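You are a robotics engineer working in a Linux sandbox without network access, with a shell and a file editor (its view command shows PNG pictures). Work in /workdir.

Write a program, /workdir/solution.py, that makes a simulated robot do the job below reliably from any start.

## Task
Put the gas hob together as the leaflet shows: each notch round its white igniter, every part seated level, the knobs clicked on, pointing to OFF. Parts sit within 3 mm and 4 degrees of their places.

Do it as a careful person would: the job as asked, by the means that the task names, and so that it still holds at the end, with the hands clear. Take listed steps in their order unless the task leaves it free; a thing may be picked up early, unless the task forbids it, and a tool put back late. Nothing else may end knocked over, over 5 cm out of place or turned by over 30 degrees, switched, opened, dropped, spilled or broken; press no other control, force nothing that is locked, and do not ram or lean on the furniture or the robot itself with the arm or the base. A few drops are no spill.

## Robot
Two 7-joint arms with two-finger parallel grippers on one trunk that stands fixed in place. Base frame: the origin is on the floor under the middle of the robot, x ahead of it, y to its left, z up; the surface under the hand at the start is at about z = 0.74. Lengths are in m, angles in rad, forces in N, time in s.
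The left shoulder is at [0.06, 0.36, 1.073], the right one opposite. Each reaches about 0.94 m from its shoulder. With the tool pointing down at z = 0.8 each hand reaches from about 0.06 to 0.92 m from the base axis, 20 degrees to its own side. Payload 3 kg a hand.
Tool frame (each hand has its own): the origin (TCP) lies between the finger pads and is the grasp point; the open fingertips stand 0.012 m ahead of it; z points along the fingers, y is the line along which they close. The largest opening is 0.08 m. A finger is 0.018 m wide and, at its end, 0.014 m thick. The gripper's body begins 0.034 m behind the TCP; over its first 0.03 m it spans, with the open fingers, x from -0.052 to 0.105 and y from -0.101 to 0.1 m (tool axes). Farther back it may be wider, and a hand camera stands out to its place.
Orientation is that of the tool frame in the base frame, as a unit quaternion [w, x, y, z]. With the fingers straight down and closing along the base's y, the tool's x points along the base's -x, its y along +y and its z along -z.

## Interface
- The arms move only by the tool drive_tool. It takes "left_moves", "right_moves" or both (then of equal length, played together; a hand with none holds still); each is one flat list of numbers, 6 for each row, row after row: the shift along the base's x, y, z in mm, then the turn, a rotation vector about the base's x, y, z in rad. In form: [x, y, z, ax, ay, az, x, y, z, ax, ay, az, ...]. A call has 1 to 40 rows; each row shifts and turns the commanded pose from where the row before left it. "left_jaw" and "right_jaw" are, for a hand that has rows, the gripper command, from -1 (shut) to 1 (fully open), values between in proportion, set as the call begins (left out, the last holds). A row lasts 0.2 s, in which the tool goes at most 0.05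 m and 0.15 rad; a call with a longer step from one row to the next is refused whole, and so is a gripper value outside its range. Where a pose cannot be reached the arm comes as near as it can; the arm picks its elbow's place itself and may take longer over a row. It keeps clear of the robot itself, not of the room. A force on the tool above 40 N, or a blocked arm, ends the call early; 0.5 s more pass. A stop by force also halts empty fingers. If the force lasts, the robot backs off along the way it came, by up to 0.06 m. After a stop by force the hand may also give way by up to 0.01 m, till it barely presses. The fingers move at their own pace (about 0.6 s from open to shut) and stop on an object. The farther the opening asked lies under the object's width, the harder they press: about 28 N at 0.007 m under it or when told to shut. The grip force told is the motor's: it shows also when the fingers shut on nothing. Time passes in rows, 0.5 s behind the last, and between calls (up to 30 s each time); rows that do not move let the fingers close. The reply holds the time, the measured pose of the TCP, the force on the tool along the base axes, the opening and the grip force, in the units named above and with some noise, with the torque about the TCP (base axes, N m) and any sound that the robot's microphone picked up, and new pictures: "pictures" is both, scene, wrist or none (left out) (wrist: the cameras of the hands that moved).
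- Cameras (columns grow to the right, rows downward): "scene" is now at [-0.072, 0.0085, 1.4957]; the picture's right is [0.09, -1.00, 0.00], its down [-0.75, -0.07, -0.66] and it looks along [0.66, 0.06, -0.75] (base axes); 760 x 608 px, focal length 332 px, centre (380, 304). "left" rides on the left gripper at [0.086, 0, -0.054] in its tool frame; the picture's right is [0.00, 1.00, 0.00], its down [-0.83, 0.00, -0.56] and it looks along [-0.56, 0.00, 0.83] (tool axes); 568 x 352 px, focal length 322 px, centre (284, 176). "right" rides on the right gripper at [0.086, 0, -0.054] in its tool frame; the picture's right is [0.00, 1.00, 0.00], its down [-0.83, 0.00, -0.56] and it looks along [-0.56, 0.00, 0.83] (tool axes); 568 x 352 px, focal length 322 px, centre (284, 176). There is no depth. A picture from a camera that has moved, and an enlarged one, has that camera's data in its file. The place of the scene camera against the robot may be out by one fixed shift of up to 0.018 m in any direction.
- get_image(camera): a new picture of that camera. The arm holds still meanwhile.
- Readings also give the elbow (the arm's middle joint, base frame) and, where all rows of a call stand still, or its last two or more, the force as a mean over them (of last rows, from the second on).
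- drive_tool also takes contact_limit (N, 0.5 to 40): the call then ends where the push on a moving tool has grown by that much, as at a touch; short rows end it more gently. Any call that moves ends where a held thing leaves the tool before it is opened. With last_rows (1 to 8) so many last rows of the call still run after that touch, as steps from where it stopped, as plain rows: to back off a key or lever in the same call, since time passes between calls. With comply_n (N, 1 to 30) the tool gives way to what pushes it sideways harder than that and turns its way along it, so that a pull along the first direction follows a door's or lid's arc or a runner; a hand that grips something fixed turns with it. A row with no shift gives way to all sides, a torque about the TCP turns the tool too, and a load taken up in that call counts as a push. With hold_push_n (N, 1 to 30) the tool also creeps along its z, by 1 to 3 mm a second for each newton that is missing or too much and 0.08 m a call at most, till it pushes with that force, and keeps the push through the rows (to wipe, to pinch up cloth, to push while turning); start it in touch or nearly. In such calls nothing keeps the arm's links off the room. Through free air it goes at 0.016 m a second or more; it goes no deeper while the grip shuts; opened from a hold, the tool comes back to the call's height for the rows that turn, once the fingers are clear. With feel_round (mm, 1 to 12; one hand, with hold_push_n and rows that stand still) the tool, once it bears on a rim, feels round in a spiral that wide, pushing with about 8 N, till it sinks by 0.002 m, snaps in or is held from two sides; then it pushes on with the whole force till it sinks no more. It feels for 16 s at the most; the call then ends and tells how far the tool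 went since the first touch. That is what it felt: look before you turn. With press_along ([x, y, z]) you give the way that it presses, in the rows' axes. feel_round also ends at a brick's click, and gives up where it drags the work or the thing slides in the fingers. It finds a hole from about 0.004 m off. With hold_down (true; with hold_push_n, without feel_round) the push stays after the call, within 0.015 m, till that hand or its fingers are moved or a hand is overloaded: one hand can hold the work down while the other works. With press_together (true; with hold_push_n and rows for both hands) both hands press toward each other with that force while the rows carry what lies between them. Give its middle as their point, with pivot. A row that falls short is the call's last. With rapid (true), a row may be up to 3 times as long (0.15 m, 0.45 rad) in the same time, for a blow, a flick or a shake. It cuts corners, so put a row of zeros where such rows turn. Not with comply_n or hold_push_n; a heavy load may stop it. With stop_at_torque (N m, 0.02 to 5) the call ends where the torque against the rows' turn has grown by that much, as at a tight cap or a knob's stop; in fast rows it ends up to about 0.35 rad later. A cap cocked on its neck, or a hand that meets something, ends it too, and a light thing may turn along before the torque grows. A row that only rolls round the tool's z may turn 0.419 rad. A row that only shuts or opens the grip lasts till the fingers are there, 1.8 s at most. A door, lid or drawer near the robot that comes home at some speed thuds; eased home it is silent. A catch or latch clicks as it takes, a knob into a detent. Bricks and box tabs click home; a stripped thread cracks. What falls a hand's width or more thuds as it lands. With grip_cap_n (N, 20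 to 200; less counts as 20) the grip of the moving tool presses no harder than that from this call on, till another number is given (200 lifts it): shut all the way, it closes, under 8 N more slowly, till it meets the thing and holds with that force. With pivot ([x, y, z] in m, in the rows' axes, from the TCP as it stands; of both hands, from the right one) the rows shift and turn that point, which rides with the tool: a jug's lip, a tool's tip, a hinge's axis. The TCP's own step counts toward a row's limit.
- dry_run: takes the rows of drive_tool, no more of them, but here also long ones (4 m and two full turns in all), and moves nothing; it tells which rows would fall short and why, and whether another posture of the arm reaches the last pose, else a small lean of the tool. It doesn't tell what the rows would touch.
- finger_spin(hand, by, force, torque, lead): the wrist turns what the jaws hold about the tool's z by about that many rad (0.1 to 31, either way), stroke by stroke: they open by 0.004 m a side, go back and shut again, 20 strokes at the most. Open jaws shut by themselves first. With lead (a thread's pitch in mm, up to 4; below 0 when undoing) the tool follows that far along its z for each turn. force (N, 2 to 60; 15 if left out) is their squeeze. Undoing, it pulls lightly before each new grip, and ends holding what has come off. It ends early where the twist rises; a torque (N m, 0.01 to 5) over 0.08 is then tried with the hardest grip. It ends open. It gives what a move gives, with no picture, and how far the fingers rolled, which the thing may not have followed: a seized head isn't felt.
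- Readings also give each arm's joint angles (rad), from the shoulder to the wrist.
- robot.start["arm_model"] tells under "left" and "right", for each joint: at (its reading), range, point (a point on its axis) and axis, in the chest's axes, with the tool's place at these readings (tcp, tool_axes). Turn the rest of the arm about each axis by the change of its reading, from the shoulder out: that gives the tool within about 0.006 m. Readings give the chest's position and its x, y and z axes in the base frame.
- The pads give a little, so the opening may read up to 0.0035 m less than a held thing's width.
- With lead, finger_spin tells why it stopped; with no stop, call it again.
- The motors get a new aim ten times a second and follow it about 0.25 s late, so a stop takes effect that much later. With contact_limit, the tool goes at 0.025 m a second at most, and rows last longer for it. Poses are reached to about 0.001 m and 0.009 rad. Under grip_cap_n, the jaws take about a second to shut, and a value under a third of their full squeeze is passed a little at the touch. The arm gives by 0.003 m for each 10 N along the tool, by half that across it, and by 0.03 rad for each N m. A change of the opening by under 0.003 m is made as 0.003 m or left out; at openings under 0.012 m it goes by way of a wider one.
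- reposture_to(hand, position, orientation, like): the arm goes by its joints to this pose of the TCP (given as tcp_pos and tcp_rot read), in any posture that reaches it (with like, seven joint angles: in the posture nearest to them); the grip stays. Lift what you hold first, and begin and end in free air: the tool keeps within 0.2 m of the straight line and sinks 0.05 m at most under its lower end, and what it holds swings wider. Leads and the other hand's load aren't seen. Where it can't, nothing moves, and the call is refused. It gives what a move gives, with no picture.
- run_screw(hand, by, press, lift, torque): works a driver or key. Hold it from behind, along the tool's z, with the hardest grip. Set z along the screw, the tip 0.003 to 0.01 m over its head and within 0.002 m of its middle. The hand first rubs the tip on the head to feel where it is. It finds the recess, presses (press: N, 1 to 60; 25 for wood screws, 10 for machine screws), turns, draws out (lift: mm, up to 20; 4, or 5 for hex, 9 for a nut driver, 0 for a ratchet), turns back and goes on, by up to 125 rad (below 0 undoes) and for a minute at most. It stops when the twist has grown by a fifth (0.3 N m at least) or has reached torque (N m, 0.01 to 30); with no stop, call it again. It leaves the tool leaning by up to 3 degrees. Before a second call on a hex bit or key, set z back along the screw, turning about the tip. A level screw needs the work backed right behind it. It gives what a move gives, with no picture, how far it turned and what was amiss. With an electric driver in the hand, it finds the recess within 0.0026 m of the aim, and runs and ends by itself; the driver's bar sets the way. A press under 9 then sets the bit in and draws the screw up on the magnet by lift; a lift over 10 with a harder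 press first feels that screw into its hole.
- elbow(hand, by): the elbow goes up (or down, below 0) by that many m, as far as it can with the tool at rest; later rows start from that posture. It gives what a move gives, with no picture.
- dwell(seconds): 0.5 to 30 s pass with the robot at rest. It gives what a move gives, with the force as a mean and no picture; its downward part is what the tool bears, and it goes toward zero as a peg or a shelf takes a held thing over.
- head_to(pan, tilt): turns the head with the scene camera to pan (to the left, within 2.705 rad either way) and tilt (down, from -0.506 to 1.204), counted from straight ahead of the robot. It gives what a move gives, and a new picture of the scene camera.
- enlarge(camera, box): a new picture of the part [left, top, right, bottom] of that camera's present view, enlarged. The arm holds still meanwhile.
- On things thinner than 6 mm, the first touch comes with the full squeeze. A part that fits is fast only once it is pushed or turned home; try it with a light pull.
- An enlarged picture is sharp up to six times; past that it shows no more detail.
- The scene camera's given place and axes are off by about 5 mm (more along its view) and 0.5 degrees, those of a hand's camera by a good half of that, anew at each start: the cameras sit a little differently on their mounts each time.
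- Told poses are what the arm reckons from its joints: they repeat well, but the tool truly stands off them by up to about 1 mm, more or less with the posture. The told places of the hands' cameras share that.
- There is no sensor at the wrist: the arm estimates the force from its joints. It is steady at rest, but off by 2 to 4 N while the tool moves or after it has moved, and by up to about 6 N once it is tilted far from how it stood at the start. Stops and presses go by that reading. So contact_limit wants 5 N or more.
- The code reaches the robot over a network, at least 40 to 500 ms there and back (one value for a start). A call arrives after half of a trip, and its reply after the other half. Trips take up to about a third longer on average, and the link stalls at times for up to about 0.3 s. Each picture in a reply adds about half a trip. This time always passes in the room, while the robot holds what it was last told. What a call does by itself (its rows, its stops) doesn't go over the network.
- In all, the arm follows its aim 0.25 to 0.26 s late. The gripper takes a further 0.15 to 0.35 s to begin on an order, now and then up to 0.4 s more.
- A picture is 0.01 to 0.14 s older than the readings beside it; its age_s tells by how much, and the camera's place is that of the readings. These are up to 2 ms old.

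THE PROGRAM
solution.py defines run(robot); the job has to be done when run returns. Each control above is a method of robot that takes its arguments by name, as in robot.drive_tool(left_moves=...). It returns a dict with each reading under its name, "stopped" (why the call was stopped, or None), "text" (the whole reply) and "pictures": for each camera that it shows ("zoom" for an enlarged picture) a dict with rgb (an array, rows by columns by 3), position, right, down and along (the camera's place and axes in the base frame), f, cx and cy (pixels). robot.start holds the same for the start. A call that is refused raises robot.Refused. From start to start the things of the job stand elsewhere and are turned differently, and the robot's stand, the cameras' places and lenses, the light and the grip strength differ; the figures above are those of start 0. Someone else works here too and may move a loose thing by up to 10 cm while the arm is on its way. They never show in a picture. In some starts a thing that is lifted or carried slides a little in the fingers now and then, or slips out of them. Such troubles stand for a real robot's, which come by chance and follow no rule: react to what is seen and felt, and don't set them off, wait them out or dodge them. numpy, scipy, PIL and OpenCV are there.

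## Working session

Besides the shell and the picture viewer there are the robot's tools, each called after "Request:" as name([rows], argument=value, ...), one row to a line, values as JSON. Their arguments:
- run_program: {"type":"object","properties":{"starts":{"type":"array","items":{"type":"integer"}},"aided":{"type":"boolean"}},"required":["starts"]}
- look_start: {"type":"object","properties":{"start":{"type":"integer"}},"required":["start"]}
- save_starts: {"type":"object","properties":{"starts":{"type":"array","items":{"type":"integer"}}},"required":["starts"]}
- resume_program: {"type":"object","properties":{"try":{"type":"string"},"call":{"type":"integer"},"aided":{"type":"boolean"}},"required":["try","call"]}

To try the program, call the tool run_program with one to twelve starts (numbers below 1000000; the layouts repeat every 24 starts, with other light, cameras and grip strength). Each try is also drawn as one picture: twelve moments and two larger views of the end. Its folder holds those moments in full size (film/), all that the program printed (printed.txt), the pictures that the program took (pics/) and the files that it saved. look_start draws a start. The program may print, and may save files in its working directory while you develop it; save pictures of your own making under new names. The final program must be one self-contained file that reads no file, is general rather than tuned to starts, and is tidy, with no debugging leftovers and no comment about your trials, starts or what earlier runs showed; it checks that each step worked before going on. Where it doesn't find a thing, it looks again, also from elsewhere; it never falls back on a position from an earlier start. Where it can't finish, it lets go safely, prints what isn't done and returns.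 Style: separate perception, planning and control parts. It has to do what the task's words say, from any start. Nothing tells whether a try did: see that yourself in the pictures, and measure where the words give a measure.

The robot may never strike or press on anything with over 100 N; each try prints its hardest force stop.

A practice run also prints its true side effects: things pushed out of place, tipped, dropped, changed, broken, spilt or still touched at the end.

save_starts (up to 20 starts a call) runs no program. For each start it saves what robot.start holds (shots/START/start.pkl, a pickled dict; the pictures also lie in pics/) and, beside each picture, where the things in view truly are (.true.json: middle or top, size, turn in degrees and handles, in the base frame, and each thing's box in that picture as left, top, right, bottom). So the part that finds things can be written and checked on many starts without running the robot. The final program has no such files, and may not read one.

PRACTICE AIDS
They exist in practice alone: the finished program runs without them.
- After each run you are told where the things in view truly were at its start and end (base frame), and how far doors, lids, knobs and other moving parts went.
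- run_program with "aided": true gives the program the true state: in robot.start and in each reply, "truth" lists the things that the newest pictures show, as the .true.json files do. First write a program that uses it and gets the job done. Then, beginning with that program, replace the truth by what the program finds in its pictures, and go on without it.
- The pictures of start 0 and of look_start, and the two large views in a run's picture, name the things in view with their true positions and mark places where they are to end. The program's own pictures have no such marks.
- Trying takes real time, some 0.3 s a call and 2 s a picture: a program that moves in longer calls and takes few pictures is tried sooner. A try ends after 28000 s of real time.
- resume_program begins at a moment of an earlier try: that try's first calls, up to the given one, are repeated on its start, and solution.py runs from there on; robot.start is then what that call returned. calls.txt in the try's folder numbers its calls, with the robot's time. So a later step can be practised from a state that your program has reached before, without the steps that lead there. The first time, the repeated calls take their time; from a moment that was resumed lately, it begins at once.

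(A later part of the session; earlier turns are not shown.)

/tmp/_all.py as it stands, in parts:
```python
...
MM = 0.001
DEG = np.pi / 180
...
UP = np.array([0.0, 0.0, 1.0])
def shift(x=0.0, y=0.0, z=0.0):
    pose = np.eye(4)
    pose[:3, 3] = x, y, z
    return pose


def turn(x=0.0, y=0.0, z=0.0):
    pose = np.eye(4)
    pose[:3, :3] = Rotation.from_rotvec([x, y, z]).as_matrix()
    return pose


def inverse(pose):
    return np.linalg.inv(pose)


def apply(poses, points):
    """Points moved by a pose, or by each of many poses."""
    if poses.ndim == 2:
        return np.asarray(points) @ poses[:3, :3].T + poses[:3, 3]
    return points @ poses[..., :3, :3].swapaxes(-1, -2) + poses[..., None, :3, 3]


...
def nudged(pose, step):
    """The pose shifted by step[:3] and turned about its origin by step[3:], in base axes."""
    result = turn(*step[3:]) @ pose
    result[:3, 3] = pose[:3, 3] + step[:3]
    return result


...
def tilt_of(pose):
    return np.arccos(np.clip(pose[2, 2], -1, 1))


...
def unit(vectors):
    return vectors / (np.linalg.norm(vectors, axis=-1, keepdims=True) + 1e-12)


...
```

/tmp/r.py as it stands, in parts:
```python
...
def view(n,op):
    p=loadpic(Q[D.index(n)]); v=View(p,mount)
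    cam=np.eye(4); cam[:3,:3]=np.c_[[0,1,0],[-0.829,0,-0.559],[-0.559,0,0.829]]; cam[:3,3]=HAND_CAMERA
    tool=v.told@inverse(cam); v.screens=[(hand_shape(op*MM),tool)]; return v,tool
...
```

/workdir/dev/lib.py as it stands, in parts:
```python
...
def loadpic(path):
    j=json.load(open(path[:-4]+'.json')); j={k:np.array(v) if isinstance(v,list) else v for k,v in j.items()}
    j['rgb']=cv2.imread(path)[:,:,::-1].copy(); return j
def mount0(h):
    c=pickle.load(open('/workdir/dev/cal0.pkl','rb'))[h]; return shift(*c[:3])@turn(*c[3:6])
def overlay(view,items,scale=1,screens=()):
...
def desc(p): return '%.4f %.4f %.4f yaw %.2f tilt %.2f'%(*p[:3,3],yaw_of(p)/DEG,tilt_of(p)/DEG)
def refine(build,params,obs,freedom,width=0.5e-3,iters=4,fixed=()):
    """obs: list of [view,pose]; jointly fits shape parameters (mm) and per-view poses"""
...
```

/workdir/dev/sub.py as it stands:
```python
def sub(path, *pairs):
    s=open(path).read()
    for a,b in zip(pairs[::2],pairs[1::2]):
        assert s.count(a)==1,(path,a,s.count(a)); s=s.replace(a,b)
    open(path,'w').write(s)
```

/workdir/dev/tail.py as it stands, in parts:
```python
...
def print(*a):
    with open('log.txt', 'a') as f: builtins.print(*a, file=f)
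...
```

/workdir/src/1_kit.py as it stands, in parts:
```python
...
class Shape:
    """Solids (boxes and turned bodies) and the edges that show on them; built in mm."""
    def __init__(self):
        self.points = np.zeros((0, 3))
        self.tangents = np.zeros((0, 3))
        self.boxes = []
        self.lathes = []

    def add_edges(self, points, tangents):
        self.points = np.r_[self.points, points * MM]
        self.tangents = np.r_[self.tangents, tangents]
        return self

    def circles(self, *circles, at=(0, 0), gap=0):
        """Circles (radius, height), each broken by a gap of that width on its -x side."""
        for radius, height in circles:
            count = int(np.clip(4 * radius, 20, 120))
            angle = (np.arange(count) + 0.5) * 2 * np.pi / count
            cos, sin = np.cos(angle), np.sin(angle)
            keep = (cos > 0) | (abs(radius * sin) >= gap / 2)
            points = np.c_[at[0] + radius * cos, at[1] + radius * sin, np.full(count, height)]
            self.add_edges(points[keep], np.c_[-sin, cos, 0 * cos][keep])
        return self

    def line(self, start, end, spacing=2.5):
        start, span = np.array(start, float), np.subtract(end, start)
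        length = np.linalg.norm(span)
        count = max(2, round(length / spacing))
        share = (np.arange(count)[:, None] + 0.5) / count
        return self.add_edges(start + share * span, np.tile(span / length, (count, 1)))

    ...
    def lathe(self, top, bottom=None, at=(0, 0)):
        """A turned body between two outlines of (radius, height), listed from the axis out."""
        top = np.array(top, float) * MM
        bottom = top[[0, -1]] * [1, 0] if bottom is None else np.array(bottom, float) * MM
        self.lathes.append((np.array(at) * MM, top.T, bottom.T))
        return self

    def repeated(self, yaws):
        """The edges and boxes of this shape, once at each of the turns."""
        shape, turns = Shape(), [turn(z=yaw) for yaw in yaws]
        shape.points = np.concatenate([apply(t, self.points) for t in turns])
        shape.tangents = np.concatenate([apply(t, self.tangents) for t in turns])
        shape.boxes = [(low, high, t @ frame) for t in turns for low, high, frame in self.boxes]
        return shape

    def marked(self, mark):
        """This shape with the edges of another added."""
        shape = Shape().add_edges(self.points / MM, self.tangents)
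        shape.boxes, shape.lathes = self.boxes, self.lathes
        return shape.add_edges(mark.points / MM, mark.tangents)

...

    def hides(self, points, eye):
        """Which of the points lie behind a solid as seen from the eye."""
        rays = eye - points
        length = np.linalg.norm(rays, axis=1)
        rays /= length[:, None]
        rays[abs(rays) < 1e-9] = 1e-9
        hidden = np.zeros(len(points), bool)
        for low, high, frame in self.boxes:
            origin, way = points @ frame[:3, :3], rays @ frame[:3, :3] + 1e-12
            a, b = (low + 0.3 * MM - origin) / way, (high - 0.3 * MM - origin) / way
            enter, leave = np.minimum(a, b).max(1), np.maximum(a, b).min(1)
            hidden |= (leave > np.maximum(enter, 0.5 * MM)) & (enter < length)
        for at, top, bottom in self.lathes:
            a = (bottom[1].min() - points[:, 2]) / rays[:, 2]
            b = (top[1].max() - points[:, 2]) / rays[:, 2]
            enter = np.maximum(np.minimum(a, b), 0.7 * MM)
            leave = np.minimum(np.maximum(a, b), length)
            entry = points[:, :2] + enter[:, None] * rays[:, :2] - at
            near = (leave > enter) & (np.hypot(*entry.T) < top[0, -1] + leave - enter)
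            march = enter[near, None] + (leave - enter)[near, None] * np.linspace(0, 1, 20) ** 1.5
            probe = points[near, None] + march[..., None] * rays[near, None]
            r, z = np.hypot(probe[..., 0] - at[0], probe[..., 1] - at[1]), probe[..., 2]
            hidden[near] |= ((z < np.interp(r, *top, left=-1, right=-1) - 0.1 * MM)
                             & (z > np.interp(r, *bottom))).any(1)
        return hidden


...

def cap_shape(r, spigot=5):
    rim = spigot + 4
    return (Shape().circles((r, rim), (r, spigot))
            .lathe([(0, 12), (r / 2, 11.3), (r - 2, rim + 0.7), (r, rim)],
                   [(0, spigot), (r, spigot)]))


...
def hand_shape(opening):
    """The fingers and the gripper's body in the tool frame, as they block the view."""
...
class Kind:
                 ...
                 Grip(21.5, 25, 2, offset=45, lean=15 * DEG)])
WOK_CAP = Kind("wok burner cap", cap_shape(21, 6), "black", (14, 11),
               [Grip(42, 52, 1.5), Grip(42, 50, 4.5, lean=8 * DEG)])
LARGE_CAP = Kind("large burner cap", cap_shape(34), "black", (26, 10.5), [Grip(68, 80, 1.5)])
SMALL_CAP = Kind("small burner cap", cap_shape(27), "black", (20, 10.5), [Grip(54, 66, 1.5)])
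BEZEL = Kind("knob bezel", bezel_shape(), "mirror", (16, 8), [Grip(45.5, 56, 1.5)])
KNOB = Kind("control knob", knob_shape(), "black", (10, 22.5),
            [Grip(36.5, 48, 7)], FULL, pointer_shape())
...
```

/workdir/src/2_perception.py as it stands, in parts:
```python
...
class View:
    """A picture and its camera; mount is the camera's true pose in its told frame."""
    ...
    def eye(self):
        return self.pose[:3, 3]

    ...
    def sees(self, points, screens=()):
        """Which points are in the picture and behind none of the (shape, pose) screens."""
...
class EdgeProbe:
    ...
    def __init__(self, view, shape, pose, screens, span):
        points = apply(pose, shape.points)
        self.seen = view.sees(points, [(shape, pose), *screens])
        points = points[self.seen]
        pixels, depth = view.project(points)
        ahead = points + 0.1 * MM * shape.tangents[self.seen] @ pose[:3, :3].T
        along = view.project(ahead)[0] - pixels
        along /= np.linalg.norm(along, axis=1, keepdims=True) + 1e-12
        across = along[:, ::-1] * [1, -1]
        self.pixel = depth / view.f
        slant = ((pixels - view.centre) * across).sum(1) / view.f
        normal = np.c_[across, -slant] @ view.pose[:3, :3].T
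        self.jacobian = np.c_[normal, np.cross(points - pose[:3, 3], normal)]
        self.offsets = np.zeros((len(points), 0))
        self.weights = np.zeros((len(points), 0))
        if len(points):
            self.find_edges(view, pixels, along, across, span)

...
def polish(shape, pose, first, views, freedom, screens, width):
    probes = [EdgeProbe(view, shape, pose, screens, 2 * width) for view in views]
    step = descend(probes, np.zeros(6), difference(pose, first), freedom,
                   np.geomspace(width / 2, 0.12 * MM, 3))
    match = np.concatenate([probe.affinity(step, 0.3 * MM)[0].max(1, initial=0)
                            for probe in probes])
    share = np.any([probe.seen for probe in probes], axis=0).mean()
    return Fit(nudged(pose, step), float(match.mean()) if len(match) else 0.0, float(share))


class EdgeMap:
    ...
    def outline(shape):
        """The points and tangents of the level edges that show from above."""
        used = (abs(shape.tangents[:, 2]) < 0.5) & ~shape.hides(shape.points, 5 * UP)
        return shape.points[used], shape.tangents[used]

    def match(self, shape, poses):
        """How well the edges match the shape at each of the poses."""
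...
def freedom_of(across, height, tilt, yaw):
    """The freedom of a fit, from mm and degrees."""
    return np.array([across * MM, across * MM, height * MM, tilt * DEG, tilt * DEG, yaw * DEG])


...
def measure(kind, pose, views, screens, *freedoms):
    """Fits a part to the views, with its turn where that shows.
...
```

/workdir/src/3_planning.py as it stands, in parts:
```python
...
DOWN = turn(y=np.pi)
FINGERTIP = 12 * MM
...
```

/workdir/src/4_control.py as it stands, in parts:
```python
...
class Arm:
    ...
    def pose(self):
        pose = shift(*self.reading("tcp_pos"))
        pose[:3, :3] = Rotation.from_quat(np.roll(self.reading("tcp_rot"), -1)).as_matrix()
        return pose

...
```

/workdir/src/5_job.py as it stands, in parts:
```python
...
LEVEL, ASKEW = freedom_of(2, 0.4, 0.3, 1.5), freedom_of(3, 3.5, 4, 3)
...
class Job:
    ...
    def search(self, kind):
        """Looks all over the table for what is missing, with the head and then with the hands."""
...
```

```bash
cd /workdir; grep -v find_fallen runs/020_start3/log.txt | grep -A9 "MOVE.*wok burner cap" | cut -c1-150; grep -v find_fallen runs/020_start2/log.txt | grep -A9 -m1 "MOVE.*wok burner cap" | cut -c1-150; grep -v find_fallen runs/020_start6/log.txt | grep -B9 "knob doesn't" | cut -c1-150; awk -F'|' 'NR%6==0 && NR<330 {print $1, "|", $3}' runs/020_start1/joints.txt | uniq -f2 | head -60
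```

```text
[173] t=332 MOVE left wok burner cap g1 at 424.4 -251.6 740.1 y-0.0 t0.1 cost 2.8 lean 0 head -0 -> wok burner cap
    [175] sight q0.78 (0.78 0.82) s0.71 d 0.7 -0.2 -1.1 0.0 0.1 -0.0 | f-t 1.2 0.1 -1.0 t0 z[0.74, 0.752]
    grip 40.5 miss 0.2 -0.3 0.4 -0.1 -0.1 -0.1
    [180] check_hold q0.66 (0.56 0.66) s0.61 d 2.2 -0.1 -1.3 -0.2 -2.1 0.0 | f-t 3.0 0.2 -1.8 t1 z[0.842, 0.854]
    [180] target hob q0.65 s0.06 d 0.2 -0.1 -0.3 -0.0 0.0 0.0 
    [180] target brass inner crown q0.65 s0.65 d 0.1 -1.8 -0.3 0.0 -0.0 0.0 | f-t 0.4 0.7 0.5 t0 z[0.798, 0.817]
    down -0.4 0.2 -1.8 -0.0 -0.1 0.1
    [191] target hob q0.55 s0.08 d 0.3 0.2 -0.2 -0.0 -0.0 -0.0 
    [191] seated q0.48 (0.48 0.47) s0.71 d -2.6 -0.7 -0.2 0.0 0.0 -0.0 | f-t 0.0 0.9 -0.1 t0 z[0.811, 0.823]
    [195] target hob q0.50 s0.19 d 0.5 0.1 -0.6 -0.0 -0.0 -0.1 
--
[205] t=389 MOVE left wok burner cap g1 at 703.9 202.0 812.8 y0.3 t10.4 cost 3.1 lean 8 head 45 -> wok burner cap
    [207] sight q0.55 (0.44 0.55) s0.70 d 1.5 -0.1 -3.7 -2.1 1.7 -0.0 | f-t 1.9 2.2 -1.9 t0 z[0.811, 0.823]
    grip 40.5 miss 0.6 -0.5 0.6 -0.1 -0.2 -0.0
    [215] check_hold q0.67 (0.35 0.67) s0.61 d -0.7 -0.8 0.2 -3.7 5.1 0.0 | f-t 2.2 0.9 -1.8 t8 z[0.838, 0.858]
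    [215] target hob q0.70 s0.03 d 0.1 -0.1 -0.1 0.0 0.0 -0.0 
    [215] target brass inner crown q0.66 s0.56 d -1.3 -1.1 -0.2 0.0 -0.0 -0.0 | f-t 0.0 0.3 0.6 t0 z[0.798, 0.817]
    down 0.2 -0.0 -1.3 0.3 0.3 -0.2
    [227] target hob q0.55 s0.09 d 0.2 0.1 -0.1 -0.0 0.0 -0.0 
    [227] seated q0.60 (0.60 0.61) s0.71 d -2.4 -1.2 -0.2 -0.0 0.0 -0.0 | f-t 0.2 0.3 -0.1 t0 z[0.811, 0.823]
    [231] target hob q0.51 s0.21 d 0.4 0.1 -0.3 -0.0 0.0 -0.1 
[196] t=363 MOVE left wok burner cap g1 at 534.1 -140.7 740.3 y-0.0 t0.1 cost 2.9 lean 0 head -90 -> wok burner cap
    [198] sight q0.73 (0.73 0.78) s0.71 d 1.6 -1.3 -1.2 0.2 -0.0 -0.0 | f-t 0.7 -0.0 -0.9 t0 z[0.74, 0.752]
    grip 40.6 miss 0.3 0.4 0.8 0.2 0.1 -0.2
    [206] check_hold q0.52 (0.52 0.58) s0.62 d 1.5 0.5 0.3 0.0 -0.3 0.0 | f-t 0.9 0.9 -0.9 t1 z[0.84, 0.853]
    [206] target hob q0.59 s0.06 d 0.3 0.7 -0.1 0.0 0.0 0.0 
    [206] target brass inner crown q0.57 s0.65 d 0.1 -1.0 0.0 0.0 -0.0 0.0 | f-t 0.3 0.2 0.8 t0 z[0.798, 0.817]
    down -0.5 -1.1 -0.8 0.0 0.4 0.0
    [218] target hob q0.46 s0.08 d -0.0 0.5 -0.1 -0.0 0.0 -0.0 
    [218] seated q0.50 (0.50 0.48) s0.71 d -1.6 -2.0 -0.2 0.0 0.1 -0.0 | f-t -0.4 0.7 -0.1 t0 z[0.811, 0.823]
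    [222] target hob q0.40 s0.21 d -0.0 0.5 -0.3 -0.0 0.1 0.0 
    [414] check_hold q0.66 (0.66 0.65) s0.62 d -1.0 -0.8 0.4 -0.0 -0.0 -6.1 
    [414] target hob q0.50 s0.14 d -0.2 0.2 -0.4 -0.1 -0.0 0.1 
    [420] drive_tool row 7 (left hand): the force on the tool changed by as much as was asked heard=snap open 35.6 55.4
    down -0.0 -0.8 0.5 -0.2 0.1 -0.0
    [424] target hob q0.40 s0.32 d 0.0 0.1 -0.3 -0.0 -0.0 0.1 
    [424] seated q0.51 (0.51 0.51) s0.71 d 0.0 -0.5 0.1 0.1 0.0 4.3 
    [427] REPOSTURE left [0.016, -0.367, -0.499, 2.204, -0.18, 1.267, -0.403]
    [431] target hob q0.45 s0.39 d -0.2 0.4 -0.4 -0.1 0.2 0.1 
    [431] seated q0.52 (0.52 0.52) s0.89 d 0.0 -0.1 0.5 0.1 -0.1 4.7 
left knob: the control knob doesn't sit right; looking again.
6  | 
24  |  0.56 0.21 0.95 0.74 0.10 -0.45 2.30 0.06 0.75 0.98 
30  | 
36  |  0.45 0.60 1.15 0.47 -0.52 -0.85 2.19 -0.40 1.34 -0.22 
42  | 
48  |  0.63 -0.22 0.77 0.89 1.21 -0.13 0.99 -0.03 0.73 0.64 
54  |  0.71 0.20 0.84 0.03 0.61 0.21 1.94 0.08 0.37 -0.67 
60  |  0.71 0.20 0.84 0.02 0.61 0.22 1.94 0.09 0.37 -0.68 
66  | 
72  |  0.45 0.60 1.15 -0.43 -0.32 -0.11 2.21 -0.04 1.25 -0.51 
96  | 
102  |  0.45 0.60 1.15 -0.43 -0.32 -0.11 2.21 -0.04 1.25 -0.51 
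108  | 
114  |  0.83 0.66 0.78 -0.36 1.20 0.02 0.99 -0.41 0.68 -2.17 
120  | 
126  |  0.68 0.51 0.76 -0.04 0.94 -0.22 1.44 0.07 1.15 -0.32 
132  | 
138  |  0.68 0.51 0.76 -0.10 0.76 -0.15 1.83 0.18 0.57 -0.42 
144  |  0.45 0.60 1.15 -0.18 -0.34 -0.33 2.21 -0.11 1.25 -0.46 
150  | 
156  |  0.68 0.60 0.78 -0.18 0.79 -0.20 1.71 0.23 0.66 -0.50 
162  |  0.71 0.25 0.83 0.30 0.65 -0.14 1.77 0.14 0.73 0.02 
168  |  0.71 0.25 0.81 0.29 0.68 -0.13 1.78 0.14 0.69 0.02 
174  |  0.46 -0.17 0.78 0.74 0.79 0.20 1.71 -0.23 0.67 -0.50 
180  |  0.71 0.20 0.85 0.37 0.64 -0.14 1.75 0.12 0.76 0.11 
186  |  0.70 0.20 0.82 0.36 0.69 -0.13 1.75 0.13 0.71 0.09 
192  |  0.70 0.20 0.89 0.36 0.56 -0.14 1.76 0.10 0.82 0.11 
198  |  0.63 0.74 0.77 -0.37 0.86 -0.24 1.62 0.28 0.69 -0.74 
204  |  0.71 0.24 0.83 0.31 0.65 -0.15 1.78 0.14 0.73 0.02 
210  |  0.71 0.24 0.82 0.31 0.68 -0.14 1.77 0.14 0.70 0.02 
216  |  0.44 -0.24 0.83 1.01 0.80 -0.01 1.53 0.01 0.81 0.99 
222  |  0.45 -0.24 0.76 1.00 0.94 -0.01 1.47 0.01 0.73 0.99 
228  |  0.71 0.20 0.84 0.34 0.66 -0.11 1.75 0.10 0.74 0.12 
234  |  0.71 0.20 0.83 0.33 0.68 -0.10 1.74 0.10 0.74 0.10 
240  |  0.45 0.60 1.15 -0.00 -0.36 -0.48 2.21 -0.17 1.26 -0.40 
246  | 
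252  |  0.45 0.60 1.15 -0.00 -0.36 -0.48 2.21 -0.17 1.26 -0.40 
258  | 
264  |  0.45 0.60 1.15 -0.00 -0.36 -0.48 2.21 -0.17 1.26 -0.40 
306  |  0.45 0.04 0.91 0.19 0.14 0.50 2.38 -0.11 0.64 -0.54 
312  |  0.46 0.00 0.81 0.43 0.46 0.28 2.25 -0.27 0.46 0.93 
318  |  0.47 0.27 0.82 0.07 0.18 0.12 2.65 -0.05 0.30 0.76 
324  |  0.47 0.27 0.79 0.11 0.27 0.08 2.64 -0.10 0.23 0.81 
```

```bash
cd /workdir; cat >> dev/lib.py <<'E'
def mounts(d):
    L=open(d+'/log.txt').read().split('\n')
    return {l.split()[1]:nudged(np.eye(4),np.array(l.split()[2:8],float)*freedom_of(1,1,1,1)) for l in L[:2]}
def toolof(v):
    R=np.c_[[0,1,0],[-.83,0,-.56],[-.56,0,.83]]; cam=shift(.086,0,-.054); cam[:3,:3]=R/np.linalg.norm(R,axis=0); return v.told@inverse(cam)
def handviews(d):
    M=mounts(d)
    for f in sorted(glob.glob(d+'/pics/*_left.png')+glob.glob(d+'/pics/*_right.png')):
        yield f,View(loadpic(f),M[f.split('_')[-1][:-4]])
E
cat > /tmp/o.py <<'E'
exec(open('dev/lib.py').read())
d='runs/020_start3'
ims=[]
for f,v in handviews(d):
    t=toolof(v)
    if np.hypot(t[0,3]-.705,t[1,3]-.2)<.004 and .85<t[2,3]<.865 or np.hypot(t[0,3]-.424,t[1,3]+.2516)<.004:
        print(f,desc(t@DOWN))
        a=v.rgb[::-1,::-1,::-1].astype(np.float32); ims.append(a)
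a=ims[1][10:140,200:370]; b=ims[0][150:280,200:370]
o=[np.clip((np.log(cv2.resize(c,None,fx=4,fy=4,interpolation=cv2.INTER_CUBIC).clip(0)+5)-np.log(15))/(np.log(170)-np.log(15))*255,0,255) for c in (a,b)]
cv2.imwrite('/tmp/m.png',np.hstack(o).astype(np.uint8))
E
python3 /tmp/o.py
```

```text
runs/020_start3/pics/205_left.png 0.4245 -0.2510 0.8267 yaw -0.21 tilt 0.19
runs/020_start3/pics/210_left.png 0.7069 0.2000 0.8590 yaw -3.71 tilt 0.40
runs/020_start3/pics/248_left.png 0.7064 0.2002 0.8590 yaw 26.53 tilt 7.92
```

View /tmp/m.png

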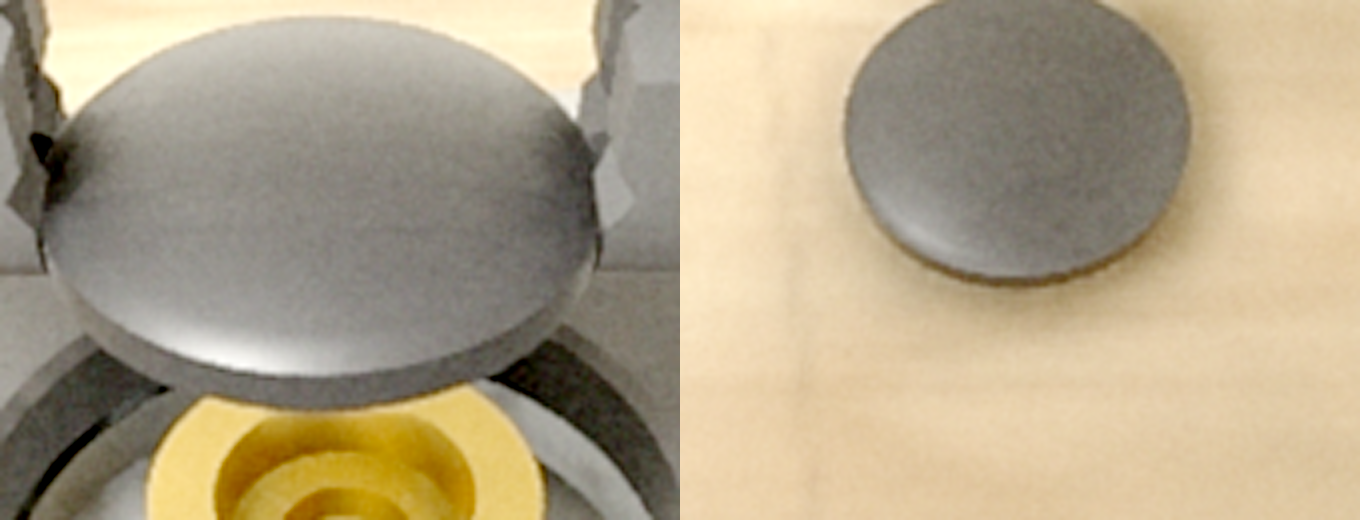

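```bash
cd /workdir; cat >> dev/lib.py <<'E'
def picmap(d):
    calls=[int(l.split()[0]) for l in open(d+'/calls.txt') if l.split()[-1] in ('get_image','enlarge','head_to')]
    return dict(zip(calls,[f for f in sorted(glob.glob(d+'/pics/*.png'),key=lambda f:int(os.path.basename(f).split('_')[0])) if '/000_' not in f]))
def viewat(d,n):
    f=picmap(d)[n]; return View(loadpic(f),mounts(d)[f.split('_')[-1][:-4]])
E
python3 - <<'E'
import sys; sys.path.insert(0,'/workdir/dev')
from sub import sub
sub('src/1_kit.py',
'''        self.tangents = np.zeros((0, 3))
''','''        self.tangents = np.zeros((0, 3))
        self.rounded = np.zeros(0, bool)
''',
'''    def add_edges(self, points, tangents):
        self.points = np.r_[self.points, points * MM]
        self.tangents = np.r_[self.tangents, tangents]
        return self

    def circles(self, *circles, at=(0, 0), gap=0):
''','''    def add_edges(self, points, tangents, rounded=False):
        """A rounded edge shows only where it is the outline of the shape."""
        self.points = np.r_[self.points, points * MM]
        self.tangents = np.r_[self.tangents, tangents]
        self.rounded = np.r_[self.rounded, np.broadcast_to(rounded, len(points))]
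        return self

    def circles(self, *circles, at=(0, 0), gap=0, rounded=False):
''',
'np.c_[-sin, cos, 0 * cos][keep])','np.c_[-sin, cos, 0 * cos][keep], rounded)',
'''        shape.points = np.concatenate([apply(t, self.points) for t in turns])
        shape.tangents = np.concatenate([apply(t, self.tangents) for t in turns])
''','''        shape.add_edges(np.concatenate([apply(t, self.points / MM) for t in turns]),
                        np.concatenate([apply(t, self.tangents) for t in turns]))
''',
'shape = Shape().add_edges(self.points / MM, self.tangents)','shape = Shape().add_edges(self.points / MM, self.tangents, self.rounded)',
'''    def hides(self, points, eye):''','''    def shown(self, eye):
        """Which points of the edges show to an eye."""
        shown, rounded = ~self.hides(self.points, eye), self.points[self.rounded]
        shown[self.rounded] &= ~self.hides(rounded, 2 * rounded - eye)
        return shown

    def hides(self, points, eye):''')
sub('src/2_perception.py',
'self.seen = view.sees(points, [(shape, pose), *screens])','self.seen = view.sees(points, screens) & shape.shown(apply(inverse(pose), view.eye))',
'& ~shape.hides(shape.points, 5 * UP)','& shape.shown(5 * UP)',
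'axis=0).mean()\n','axis=0)[~shape.rounded].mean()\n')
E
cat > /tmp/o.py <<'E'
exec(open('dev/lib.py').read())
import re
def oldcap(r,sp):
    return (Shape().circles((r, sp+4), (r, sp)).lathe([(0, 12), (r / 2, 11.3), (r - 2, sp+4.7), (r, sp+4)],[(0, sp), (r, sp)]))
rec=[]
for d in sorted(glob.glob('runs/018_start*')+glob.glob('runs/020_start*')):
    L=open(d+'/log.txt').read().split('\n'); r=None
    for i,l in enumerate(L):
        if 'MOVE' in l:
            m=re.search(r'MOVE \w+ (wok|large|small) burner cap g(\d) at (\S+) (\S+) (\S+)',l); r=m and dict(wok=21,large=34,small=27)[m[1]]
        k=re.match(r' +\[(\d+)\] (check_hold|sight) q(\S+) \((\S+) (\S+)\) \S+ d (.*) \| f-t (\S+) (\S+) (\S+) t(\d+)',l)
        if r and k and int(k[10])<=1 and float(m[5])<745:
            v=viewat(d,int(k[1])); tool=toolof(v); lean=np.arccos(-tool[2,2].clip(-1,1)); sp=6 if r==21 and '020' in d else 5
            if k[2]=='sight': p=shift(*np.array(m.groups()[2:],float)*MM); fr=(freedom_of(4,.8,.4,2),ASKEW); v.screens=[(hand_shape(min(2*r+12,80)*MM),tool)]
            else: p=shift(*tool[:3,3]-UP*(1.5*MM+FINGERTIP*np.cos(lean)+9*MM*np.sin(lean)+int(m[2])*3*MM)); fr=(LEVEL,ASKEW); v.screens=[(hand_shape((2*r-1)*MM),tool)]
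            old=measure(Kind('c',oldcap(r,sp),'mirror',(5,5),[]),p,[v],[],*fr)
            if abs(old.quality-float(k[3]))>.03: continue
            true=shift(*apply(old.pose,[0,0,.006])-np.array([k[7],k[8],k[9]],float)*MM-[0,0,.006])
            rec.append((r,k[2],d[5:],int(k[1]),p,true,lean,v.screens[0][1],v.screens and (2*r-1 if k[2]!='sight' else min(2*r+12,80))))
pickle.dump(rec,open('/tmp/caps.pkl','wb')); print(Counter((x[0],x[1]) for x in rec))
E
python3 /tmp/o.py
cat > /tmp/o2.py <<'E'
exec(open('dev/lib.py').read())
rec=pickle.load(open('/tmp/caps.pkl','rb')); V=[]
for x in rec:
    v=viewat('runs/'+x[2],x[3]); v.screens=[(hand_shape(x[8]*MM),x[7])]; V.append(v)
def builder(r):
    def build(c,zt,z1,dr,z0):
        return (Shape().circles((r+dr, z1), (r+dr, z0)).circles((r-c,zt),rounded=True).lathe([(0, 12),(r/2,(zt+36)/4), (r-c, zt), (r+dr, z1)], [(0, z0), (r+dr, z0)]))
    return build
if __name__=='__main__':
  for r in (21,27,34):
    refine(builder(r),dict(c=2,zt=10.8,z1=8.8,dr=0,z0=5),[[v,x[5]] for x,v in zip(rec,V) if x[0]==r],freedom_of(.6,.4,.5,0),width=.8e-3,fixed=('c',))
E
python3 /tmp/o2.py
```

```text
Counter({(21, 'sight'): 10, (27, 'sight'): 10, (34, 'sight'): 9, (27, 'check_hold'): 7, (21, 'check_hold'): 6, (34, 'check_hold'): 5})
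zt=11.25(0.18) z1=9.48(0.19) dr=-0.16(0.05) z0=6.10(0.21)
zt=11.44(0.16) z1=9.76(0.17) dr=-0.13(0.05) z0=6.42(0.18)
zt=11.26(0.16) z1=9.55(0.18) dr=-0.22(0.06) z0=6.27(0.19)
```

```bash
cd /workdir; cat > /tmp/o3.py <<'E'
__name__='x'; exec(open('/tmp/o2.py').read())
for Q in (dict(c=2,zt=11.3,z1=9.55,dr=-.17,z0=6.2),dict(c=2,zt=11.1,z1=9.4,dr=-.2,z0=6.0)):
  print(Q)
  for who in ('check_hold','sight'):
    for r in (21,27,34):
        out=[]
        for x,v in zip(rec,V):
            if x[0]==r and x[1]==who:
                f=measure(Kind('c',builder(r)(**Q),'mirror',(5,5),[]),x[4],[v],[],*((LEVEL,ASKEW) if who!='sight' else (freedom_of(4,.8,.4,2),ASKEW)))
                e=(f.pose[:3,3]-x[5][:3,3])/MM; a=-unit(x[7][:3,0]*[1,1,0]); out.append('%.2f %.1f,%.1f,t%.0f'%(f.quality,e@a,e[2],tilt_of(f.pose)/DEG))
        print(who[:2],r,' | '.join(out))
E
python3 /tmp/o3.py
```

```text
Traceback (most recent call last):
  File "/tmp/o3.py", line 1, in <module>
    __name__='x'; exec(open('/tmp/o2.py').read())
                  ~~~~^^^^^^^^^^^^^^^^^^^^^^^^^^^
  File "<string>", line 1, in <module>
  File "<string>", line 4, in <module>
  File "/tmp/_all.py", line 449, in <module>
    @dataclass(frozen=True, eq=False)
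     ~~~~~~~~~^^^^^^^^^^^^^^^^^^^^^^^
AttributeError: 'NoneType' object has no attribute '__dict__'. Did you mean: '__dir__'?
```

```bash
cd /workdir; sed -i "1s/.*/exec(open('\/tmp\/o2.py').read().split('if __name')[0])/" /tmp/o3.py; python3 /tmp/o3.py
```

```text
{'c': 2, 'zt': 11.3, 'z1': 9.55, 'dr': -0.17, 'z0': 6.2}
ch 21 0.70 0.1,0.4,t1 | 0.61 0.5,-0.1,t0 | 0.69 0.6,0.0,t0 | 0.72 -0.9,1.7,t0 | 0.66 -1.9,0.4,t0 | 0.60 -0.8,-0.8,t0
ch 27 0.69 -0.4,-0.6,t1 | 0.69 -2.6,-2.8,t0 | 0.80 -0.1,0.3,t0 | 0.87 -0.3,0.8,t1 | 0.68 2.5,-0.6,t0 | 0.76 1.7,-0.5,t3 | 0.62 0.2,0.9,t0
ch 34 0.80 -1.0,-0.4,t0 | 0.64 0.5,-0.1,t0 | 0.62 0.6,-0.5,t0 | 0.67 0.1,0.7,t0 | 0.79 0.5,-0.3,t0
si 21 0.81 -0.5,0.4,t0 | 0.71 1.0,0.2,t0 | 0.78 -0.6,0.2,t0 | 0.84 0.3,0.2,t0 | 0.74 0.9,0.3,t0 | 0.80 -0.5,0.0,t0 | 0.82 0.7,-0.0,t0 | 0.82 -0.3,0.7,t0 | 0.76 -1.3,-0.1,t0 | 0.79 -1.3,-0.1,t0
si 27 0.83 0.5,0.7,t0 | 0.83 -0.3,0.0,t0 | 0.76 0.8,-0.0,t0 | 0.80 -0.9,-0.4,t0 | 0.80 -1.0,0.7,t0 | 0.75 0.7,0.3,t0 | 0.64 0.3,0.6,t0 | 0.79 0.3,1.6,t0 | 0.74 0.6,0.3,t0 | 0.84 -1.0,0.9,t0
si 34 0.76 -0.4,-0.3,t0 | 0.79 -0.6,-0.1,t0 | 0.79 -0.0,-0.2,t0 | 0.73 0.2,0.0,t0 | 0.83 -0.2,0.2,t0 | 0.72 -0.5,-0.4,t0 | 0.81 1.1,0.7,t0 | 0.76 0.5,-0.0,t0 | 0.76 0.4,0.4,t0
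{'c': 2, 'zt': 11.1, 'z1': 9.4, 'dr': -0.2, 'z0': 6.0}
ch 21 0.70 0.0,0.6,t1 | 0.63 0.6,0.0,t0 | 0.69 0.7,0.1,t0 | 0.72 -0.8,1.9,t0 | 0.65 -1.9,0.5,t0 | 0.60 -0.8,-0.6,t0
ch 27 0.63 -0.6,-0.2,t0 | 0.67 -3.6,-2.3,t0 | 0.81 -0.0,0.5,t0 | 0.87 -0.4,1.1,t1 | 0.68 2.5,-0.5,t0 | 0.76 1.6,-0.3,t3 | 0.62 0.2,1.0,t0
ch 34 0.80 -1.0,-0.2,t0 | 0.64 0.5,0.1,t0 | 0.62 0.6,-0.4,t0 | 0.66 0.1,0.8,t1 | 0.78 0.4,-0.1,t0
si 21 0.81 -0.5,0.5,t0 | 0.71 1.0,0.3,t0 | 0.78 -0.6,0.3,t0 | 0.84 0.3,0.4,t0 | 0.74 0.9,0.4,t0 | 0.80 -0.5,0.2,t0 | 0.83 0.7,0.1,t0 | 0.82 -0.3,0.9,t0 | 0.76 -1.3,0.0,t0 | 0.79 -1.3,0.1,t0
si 27 0.83 0.5,0.9,t0 | 0.83 -0.3,0.2,t0 | 0.76 0.7,0.2,t0 | 0.80 -0.9,-0.2,t0 | 0.79 -1.0,0.9,t0 | 0.75 0.7,0.5,t0 | 0.64 0.4,0.8,t0 | 0.78 0.3,1.8,t0 | 0.74 0.6,0.4,t0 | 0.83 -0.9,1.1,t0
si 34 0.76 -0.4,-0.1,t0 | 0.79 -0.6,0.1,t0 | 0.79 -0.1,-0.0,t0 | 0.73 0.2,0.2,t0 | 0.83 -0.2,0.4,t0 | 0.73 -0.5,-0.3,t0 | 0.81 1.1,0.9,t0 | 0.76 0.5,0.1,t0 | 0.76 0.3,0.6,t0
```

```bash
cd /workdir; python3 - <<'E'
import sys; sys.path.insert(0,'/workdir/dev')
from sub import sub
sub('src/1_kit.py','''def cap_shape(r, spigot=5):
    rim = spigot + 4
    return (Shape().circles((r, rim), (r, spigot))
            .lathe([(0, 12), (r / 2, 11.3), (r - 2, rim + 0.7), (r, rim)],
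                   [(0, spigot), (r, spigot)]))
''','''def cap_shape(r):
    return (Shape().circles((r, 9.5), (r, 6.2)).circles((r - 1.8, 11.3), rounded=True)
            .lathe([(0, 12), (r / 2, 11.8), (r - 1.8, 11.3), (r, 9.5)], [(0, 6.2), (r, 6.2)]))
''','cap_shape(21, 6)','cap_shape(20.8)','cap_shape(34)','cap_shape(33.8)','cap_shape(27)','cap_shape(26.8)')
E
python3 - <<'E'
import numpy as np
last=None
for l in open('/workdir/runs/020_start1/joints.txt'):
    f=l.split('|')
    if len(f)<4: continue
    v=np.array(f[3].split(),float)
    if last is None or abs(v-last)[:6].max()>.25: print(f[0],f[1],f[3].strip()); last=v
    if int(f[0])>305: break
E
```

```text
1   drive  0.50 -0.34 1.06 0.03 -0.29 0.02 2.43 0.01 1.00 0.04
4   drive  0.45 -0.55 1.15 -0.15 -0.41 -0.26 2.27 -0.11 1.27 -0.36
26   drive  0.60 -0.01 0.88 0.29 0.55 0.31 1.84 -0.23 0.79 1.45
31   drive  0.60 -0.01 0.88 0.04 0.61 0.58 1.83 -0.44 0.84 -0.69
40   drive  0.45 -0.55 1.15 -0.41 -0.39 -0.03 2.27 -0.02 1.26 -0.43
65   drive  0.64 -0.36 0.83 -0.23 0.47 0.21 2.11 -0.17 0.57 0.58
73   drive  0.72 -0.02 0.84 0.24 0.95 0.34 1.28 -0.33 0.97 0.44
87   drive  0.61 -0.48 0.83 -0.35 0.43 0.13 2.17 -0.10 0.55 0.35
95   drive  0.52 -0.02 0.84 0.23 0.49 0.40 2.11 -0.33 0.59 0.67
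110   drive  0.45 -0.55 1.15 -0.29 -0.40 -0.14 2.27 -0.05 1.26 -0.40
240   drive  0.76 -0.42 0.82 -0.10 0.72 0.01 1.71 0.01 0.56 -0.10
245   drive  0.73 -0.02 0.84 0.13 0.95 0.45 1.32 -0.29 0.91 -1.19
259   drive  0.87 -0.41 0.82 -0.26 1.04 0.25 1.23 0.05 0.58 -0.73
267   drive  0.52 -0.01 0.84 1.16 0.46 -0.48 2.33 0.05 0.06 0.52
281   drive  0.41 -0.49 0.82 1.59 -0.21 -2.10 2.77 -0.58 0.32 0.04
284   drive  0.41 -0.49 0.77 2.07 -0.38 -2.64 2.67 -0.95 0.22 0.34
290   drive  0.46 0.10 0.83 2.86 -1.72 -1.56 1.87 -1.71 1.63 1.59
294   drive  0.46 -0.00 0.81 2.57 -1.45 -1.74 2.14 -1.56 1.36 1.56
300   drive  0.46 -0.00 0.95 2.52 -1.32 -1.48 2.13 -1.32 1.51 1.52
301   drive  0.45 -0.55 1.15 1.27 -1.41 -0.95 2.16 -1.06 1.97 0.45
```

```bash
cd /workdir; for s in 5 7; do grep -v find_fallen runs/020_start$s/log.txt | grep -B3 "out of reach" | cut -c1-150; done; python3 - <<'E'
import numpy as np,re
for s in (5,7):
    L=open(f'/workdir/runs/020_start{s}/log.txt').read().split('\n'); J=open(f'/workdir/runs/020_start{s}/joints.txt').read().split('\n')
    for i,l in enumerate(L):
        if 'out of reach' in l:
            m=next(x for x in L[i::-1] if 'MOVE' in x); n=int(m[1:m.index(']')]); side=3 if 'right hand' in l else 2
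            for j in J[n-1:n+5]:
                f=j.split('|')
                if len(f)>3: print(s,f[0],f[1],f[side])
E
```

```text
    [196] target hob q0.61 s0.08 d 0.1 0.4 -0.5 -0.1 0.0 0.0 
    [196] seated q0.65 (0.65 0.69) s0.71 d -0.6 -0.4 -0.1 0.0 -0.0 -0.0 | f-t -0.2 0.6 0.3 t0 z[0.811, 0.823]
[196] t=345 MOVE right large burner cap g0 at 761.2 -424.3 740.5 y0.0 t0.2 cost 2.0 lean 22 head 60 -> large burner cap
large burner cap: the right hand didn't arrive: out of reach; looking again.
--
    [431] target hob q0.30 s0.03 d 0.2 -0.2 0.0 0.0 -0.0 -0.0 
    [431] seated q0.66 (0.66 0.65) s0.56 d -0.8 0.5 -0.6 0.0 0.0 0.1 | f-t -0.6 0.7 -0.1 t0 z[0.78, 0.835]
[431] t=753 MOVE left small pan support g0 at 817.9 445.0 740.4 y-10.4 t0.1 cost 0.1 lean 0 head -10 -> pan support of the small burner
pan support of the small burner: the left hand didn't arrive: out of reach; looking again.
calib right -0.1 -1.4 3.3 -0.0 -0.2 -0.1 | 620.2 99.6 780.5 y-0.1 t0.0
found 19 []
[40] t=71 MOVE left wok burner base g0 at 658.4 -227.4 740.4 y20.4 t0.0 cost 4.2 lean 15 head -40 -> wok burner base
wok burner base: the left hand didn't arrive: out of reach; looking again.
5 197   drive   0.45 -0.55 1.15 -0.05 -0.42 -0.35 2.28 -0.15 1.27 -0.32
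5 198   drive   0.45 -0.55 1.15 -0.05 -0.42 -0.35 2.28 -0.15 1.27 -0.32
5 199   drive   0.77 -0.40 1.15 0.09 0.95 -0.20 0.41 -0.17 1.98 -1.12
5 200   drive   0.77 -0.40 1.15 0.10 0.93 -0.20 0.43 -0.18 1.97 -1.12
5 201   drive   0.77 -0.40 1.15 0.10 0.93 -0.20 0.43 -0.18 1.97 -1.12
5 432   drive   0.45 0.60 1.15 -0.16 -0.34 -0.34 2.21 -0.12 1.25 -0.45 
5 433   drive   0.45 0.60 1.15 -0.16 -0.34 -0.34 2.21 -0.12 1.25 -0.45 
5 434   drive   0.80 0.45 1.15 -0.08 0.89 -0.13 0.52 0.10 1.74 -0.31 
5 435   drive   0.80 0.45 1.15 -0.08 0.89 -0.13 0.52 0.10 1.74 -0.31 
5 436   drive   0.80 0.45 1.15 -0.08 0.89 -0.13 0.52 0.10 1.74 -0.31 
7 40   drive   0.45 0.60 1.15 0.67 -0.67 -0.98 2.17 -0.55 1.41 -0.09 
7 41   drive   0.45 0.60 1.15 0.67 -0.67 -0.98 2.17 -0.55 1.41 -0.09 
7 42   drive   0.45 0.60 1.15 0.67 -0.67 -0.98 2.17 -0.55 1.41 -0.09 
7 43   drive   0.64 -0.20 1.15 0.90 0.96 -0.43 0.49 0.34 1.47 0.02 
7 44   drive   0.64 -0.20 1.15 0.90 0.96 -0.43 0.49 0.34 1.47 0.02 
7 45   drive   0.64 -0.20 1.15 0.90 0.96 -0.43 0.49 0.34 1.47 0.02 
```

```bash
cd /workdir; grep -h -A8 "MOVE.*control knob" runs/020_start*/log.txt | grep -E "MOVE|check_hold|seated|sight" | awk '/MOVE/{printf "\n%s lean %s head %s:", $4,$(NF-5),$(NF-3)} /sight|check_hold|seated/{printf "  %s %s yaw %s", substr($2,1,2),$3,$NF}'; python3 - <<'E'
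import cv2, numpy as np
a=cv2.imread('runs/020_start6/dbg_414.jpg')[:200,280:600]; b=cv2.imread('runs/020_start6/dbg_424.jpg')[150:350,280:600]
cv2.imwrite('/tmp/m.png', cv2.resize(np.hstack([a,b]),None,fx=2,fy=2,interpolation=cv2.INTER_CUBIC))
E
```

```text
right lean 0 head 28:  si q0.66 yaw 0.2
left lean 0 head -31:  si q0.61 yaw -0.1  ch q0.63 yaw -0.3  se q0.52 yaw 0.3
right lean 0 head -60:  si q0.64 yaw 0.5
left lean 0 head -40:  si q0.58 yaw -0.3  ch q0.64 yaw 0.0  se q0.53 yaw -0.3
right lean 0 head 70:  si q0.73 yaw -0.9
left lean 0 head -27:  si q0.60 yaw -0.3  ch q0.64 yaw -0.0  se q0.53 yaw -0.5
left lean 15 head -54:  si q0.60 yaw 0.3  ch q0.59 yaw -2.2  se q0.53 yaw 0.4
right lean 0 head -13:  si q0.61 yaw 0.1  ch q0.53 yaw 1.5  se q0.58 yaw -1.4
right lean 0 head 84:  si q0.67 yaw -1.4  ch q0.59 yaw -0.7  se q0.54 yaw 0.9
right lean 0 head 22:  si q0.66 yaw -1.7  ch q0.60 yaw -1.0  se q0.62 yaw 0.3
right lean 0 head -21:  si q0.63 yaw -0.2  ch q0.61 yaw 0.9  ch q0.64 yaw -0.5
right lean 0 head 61:  si q0.70 yaw -1.4  ch q0.63 yaw -0.5  se q0.59 yaw 0.0
left lean 15 head -52:  si q0.59 yaw -0.5  ch q0.66 yaw -6.1  se q0.51 yaw 4.3
left lean 0 head 5:  si q0.63 yaw 0.3  ch q0.59 yaw 0.1
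right lean 0 head -25:  si q0.64 yaw 0.5  ch q0.65 yaw -0.1  se q0.67 yaw 0.2
right lean 0 head 55:  si q0.71 yaw -1.8  ch q0.64 yaw -0.4  se q0.66 yaw -0.2
right lean 0 head -20:  si q0.64 yaw 0.5  ch q0.66 yaw 1.3  se q0.65 yaw -1.4
right lean 0 head 50:  si q0.73 yaw -1.4  ch q0.66 yaw -0.9  se q0.67 yaw 0.5
right lean 0 head 56:  si q0.74 yaw -2.4  ch q0.65 yaw -0.1  se q0.66 yaw -0.1
```

View /tmp/m.png

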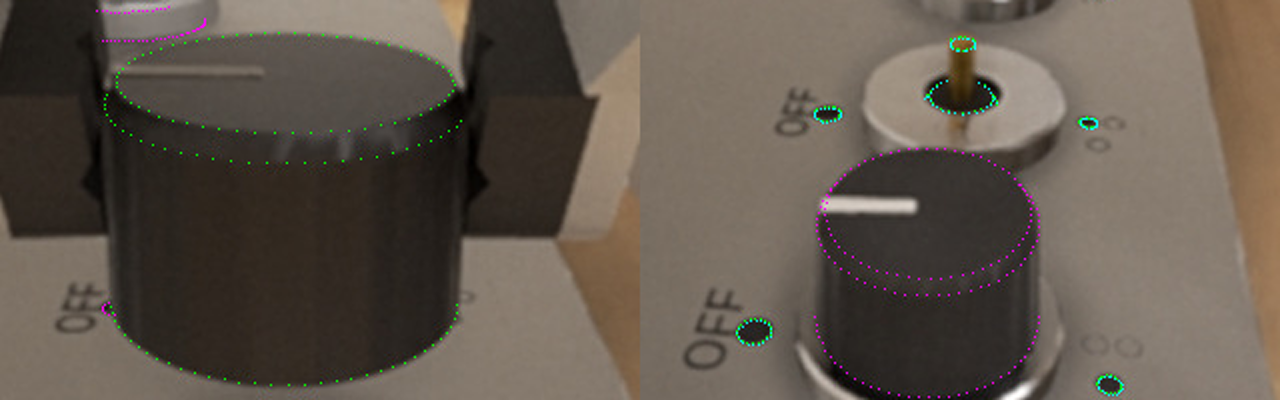

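```bash
cd /workdir; cat > /tmp/o.py <<'E'
exec(open('dev/lib.py').read())
import re
def build(pz,w,z2,r2,z1,r1,r0):
    s=(Shape().circles((r0, 0), (r1, z1), (r2, z2)).lathe([(0, z2), (r2, z2), (r1, z1), (r0, 0)]))
    for y in (-w, w): s.line((2, y, pz), (16.5, y, pz), 0.7)
    return s
obs=[]
for d in sorted(glob.glob('runs/018_start*')+glob.glob('runs/020_start*')):
    L=open(d+'/log.txt').read().split('\n'); m=None
    for i,l in enumerate(L):
        if 'MOVE' in l: m=re.search(r'MOVE \w+ control knob g(\d) at (\S+) (\S+) (\S+) y(\S+)',l)
        k=re.match(r' +\[(\d+)\] (check_hold|sight) q',l)
        if m and k:
            v=viewat(d,int(k[1])); tool=toolof(v); lean=np.arccos(-tool[2,2].clip(-1,1))
            p=shift(*np.array(m.groups()[1:4],float)*MM)@turn(z=float(m[5])*DEG) if k[2]=='sight' else shift(*tool[:3,3]-UP*(7*MM+FINGERTIP*np.cos(lean)+9*MM*np.sin(lean)))
            v.screens=[(hand_shape((48 if k[2]=='sight' else 36)*MM),tool)]
            f=measure(KNOB,p,[v],[],freedom_of(2,.8,.4,2))
            if f.quality>.5 and f.turn_seen: obs.append([v,f.pose])
print(len(obs))
refine(build,dict(pz=23,w=1.4,z2=22.5,r2=16,z1=20.5,r1=17.4,r0=19),obs,freedom_of(.6,.5,.3,2),width=.6e-3)
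E
python3 /tmp/o.py
```

```text
64
pz=22.76(0.08) w=1.53(0.02) z2=22.43(0.05) r2=16.11(0.02) z1=20.19(0.06) r1=17.32(0.02) r0=18.93(0.04)
```

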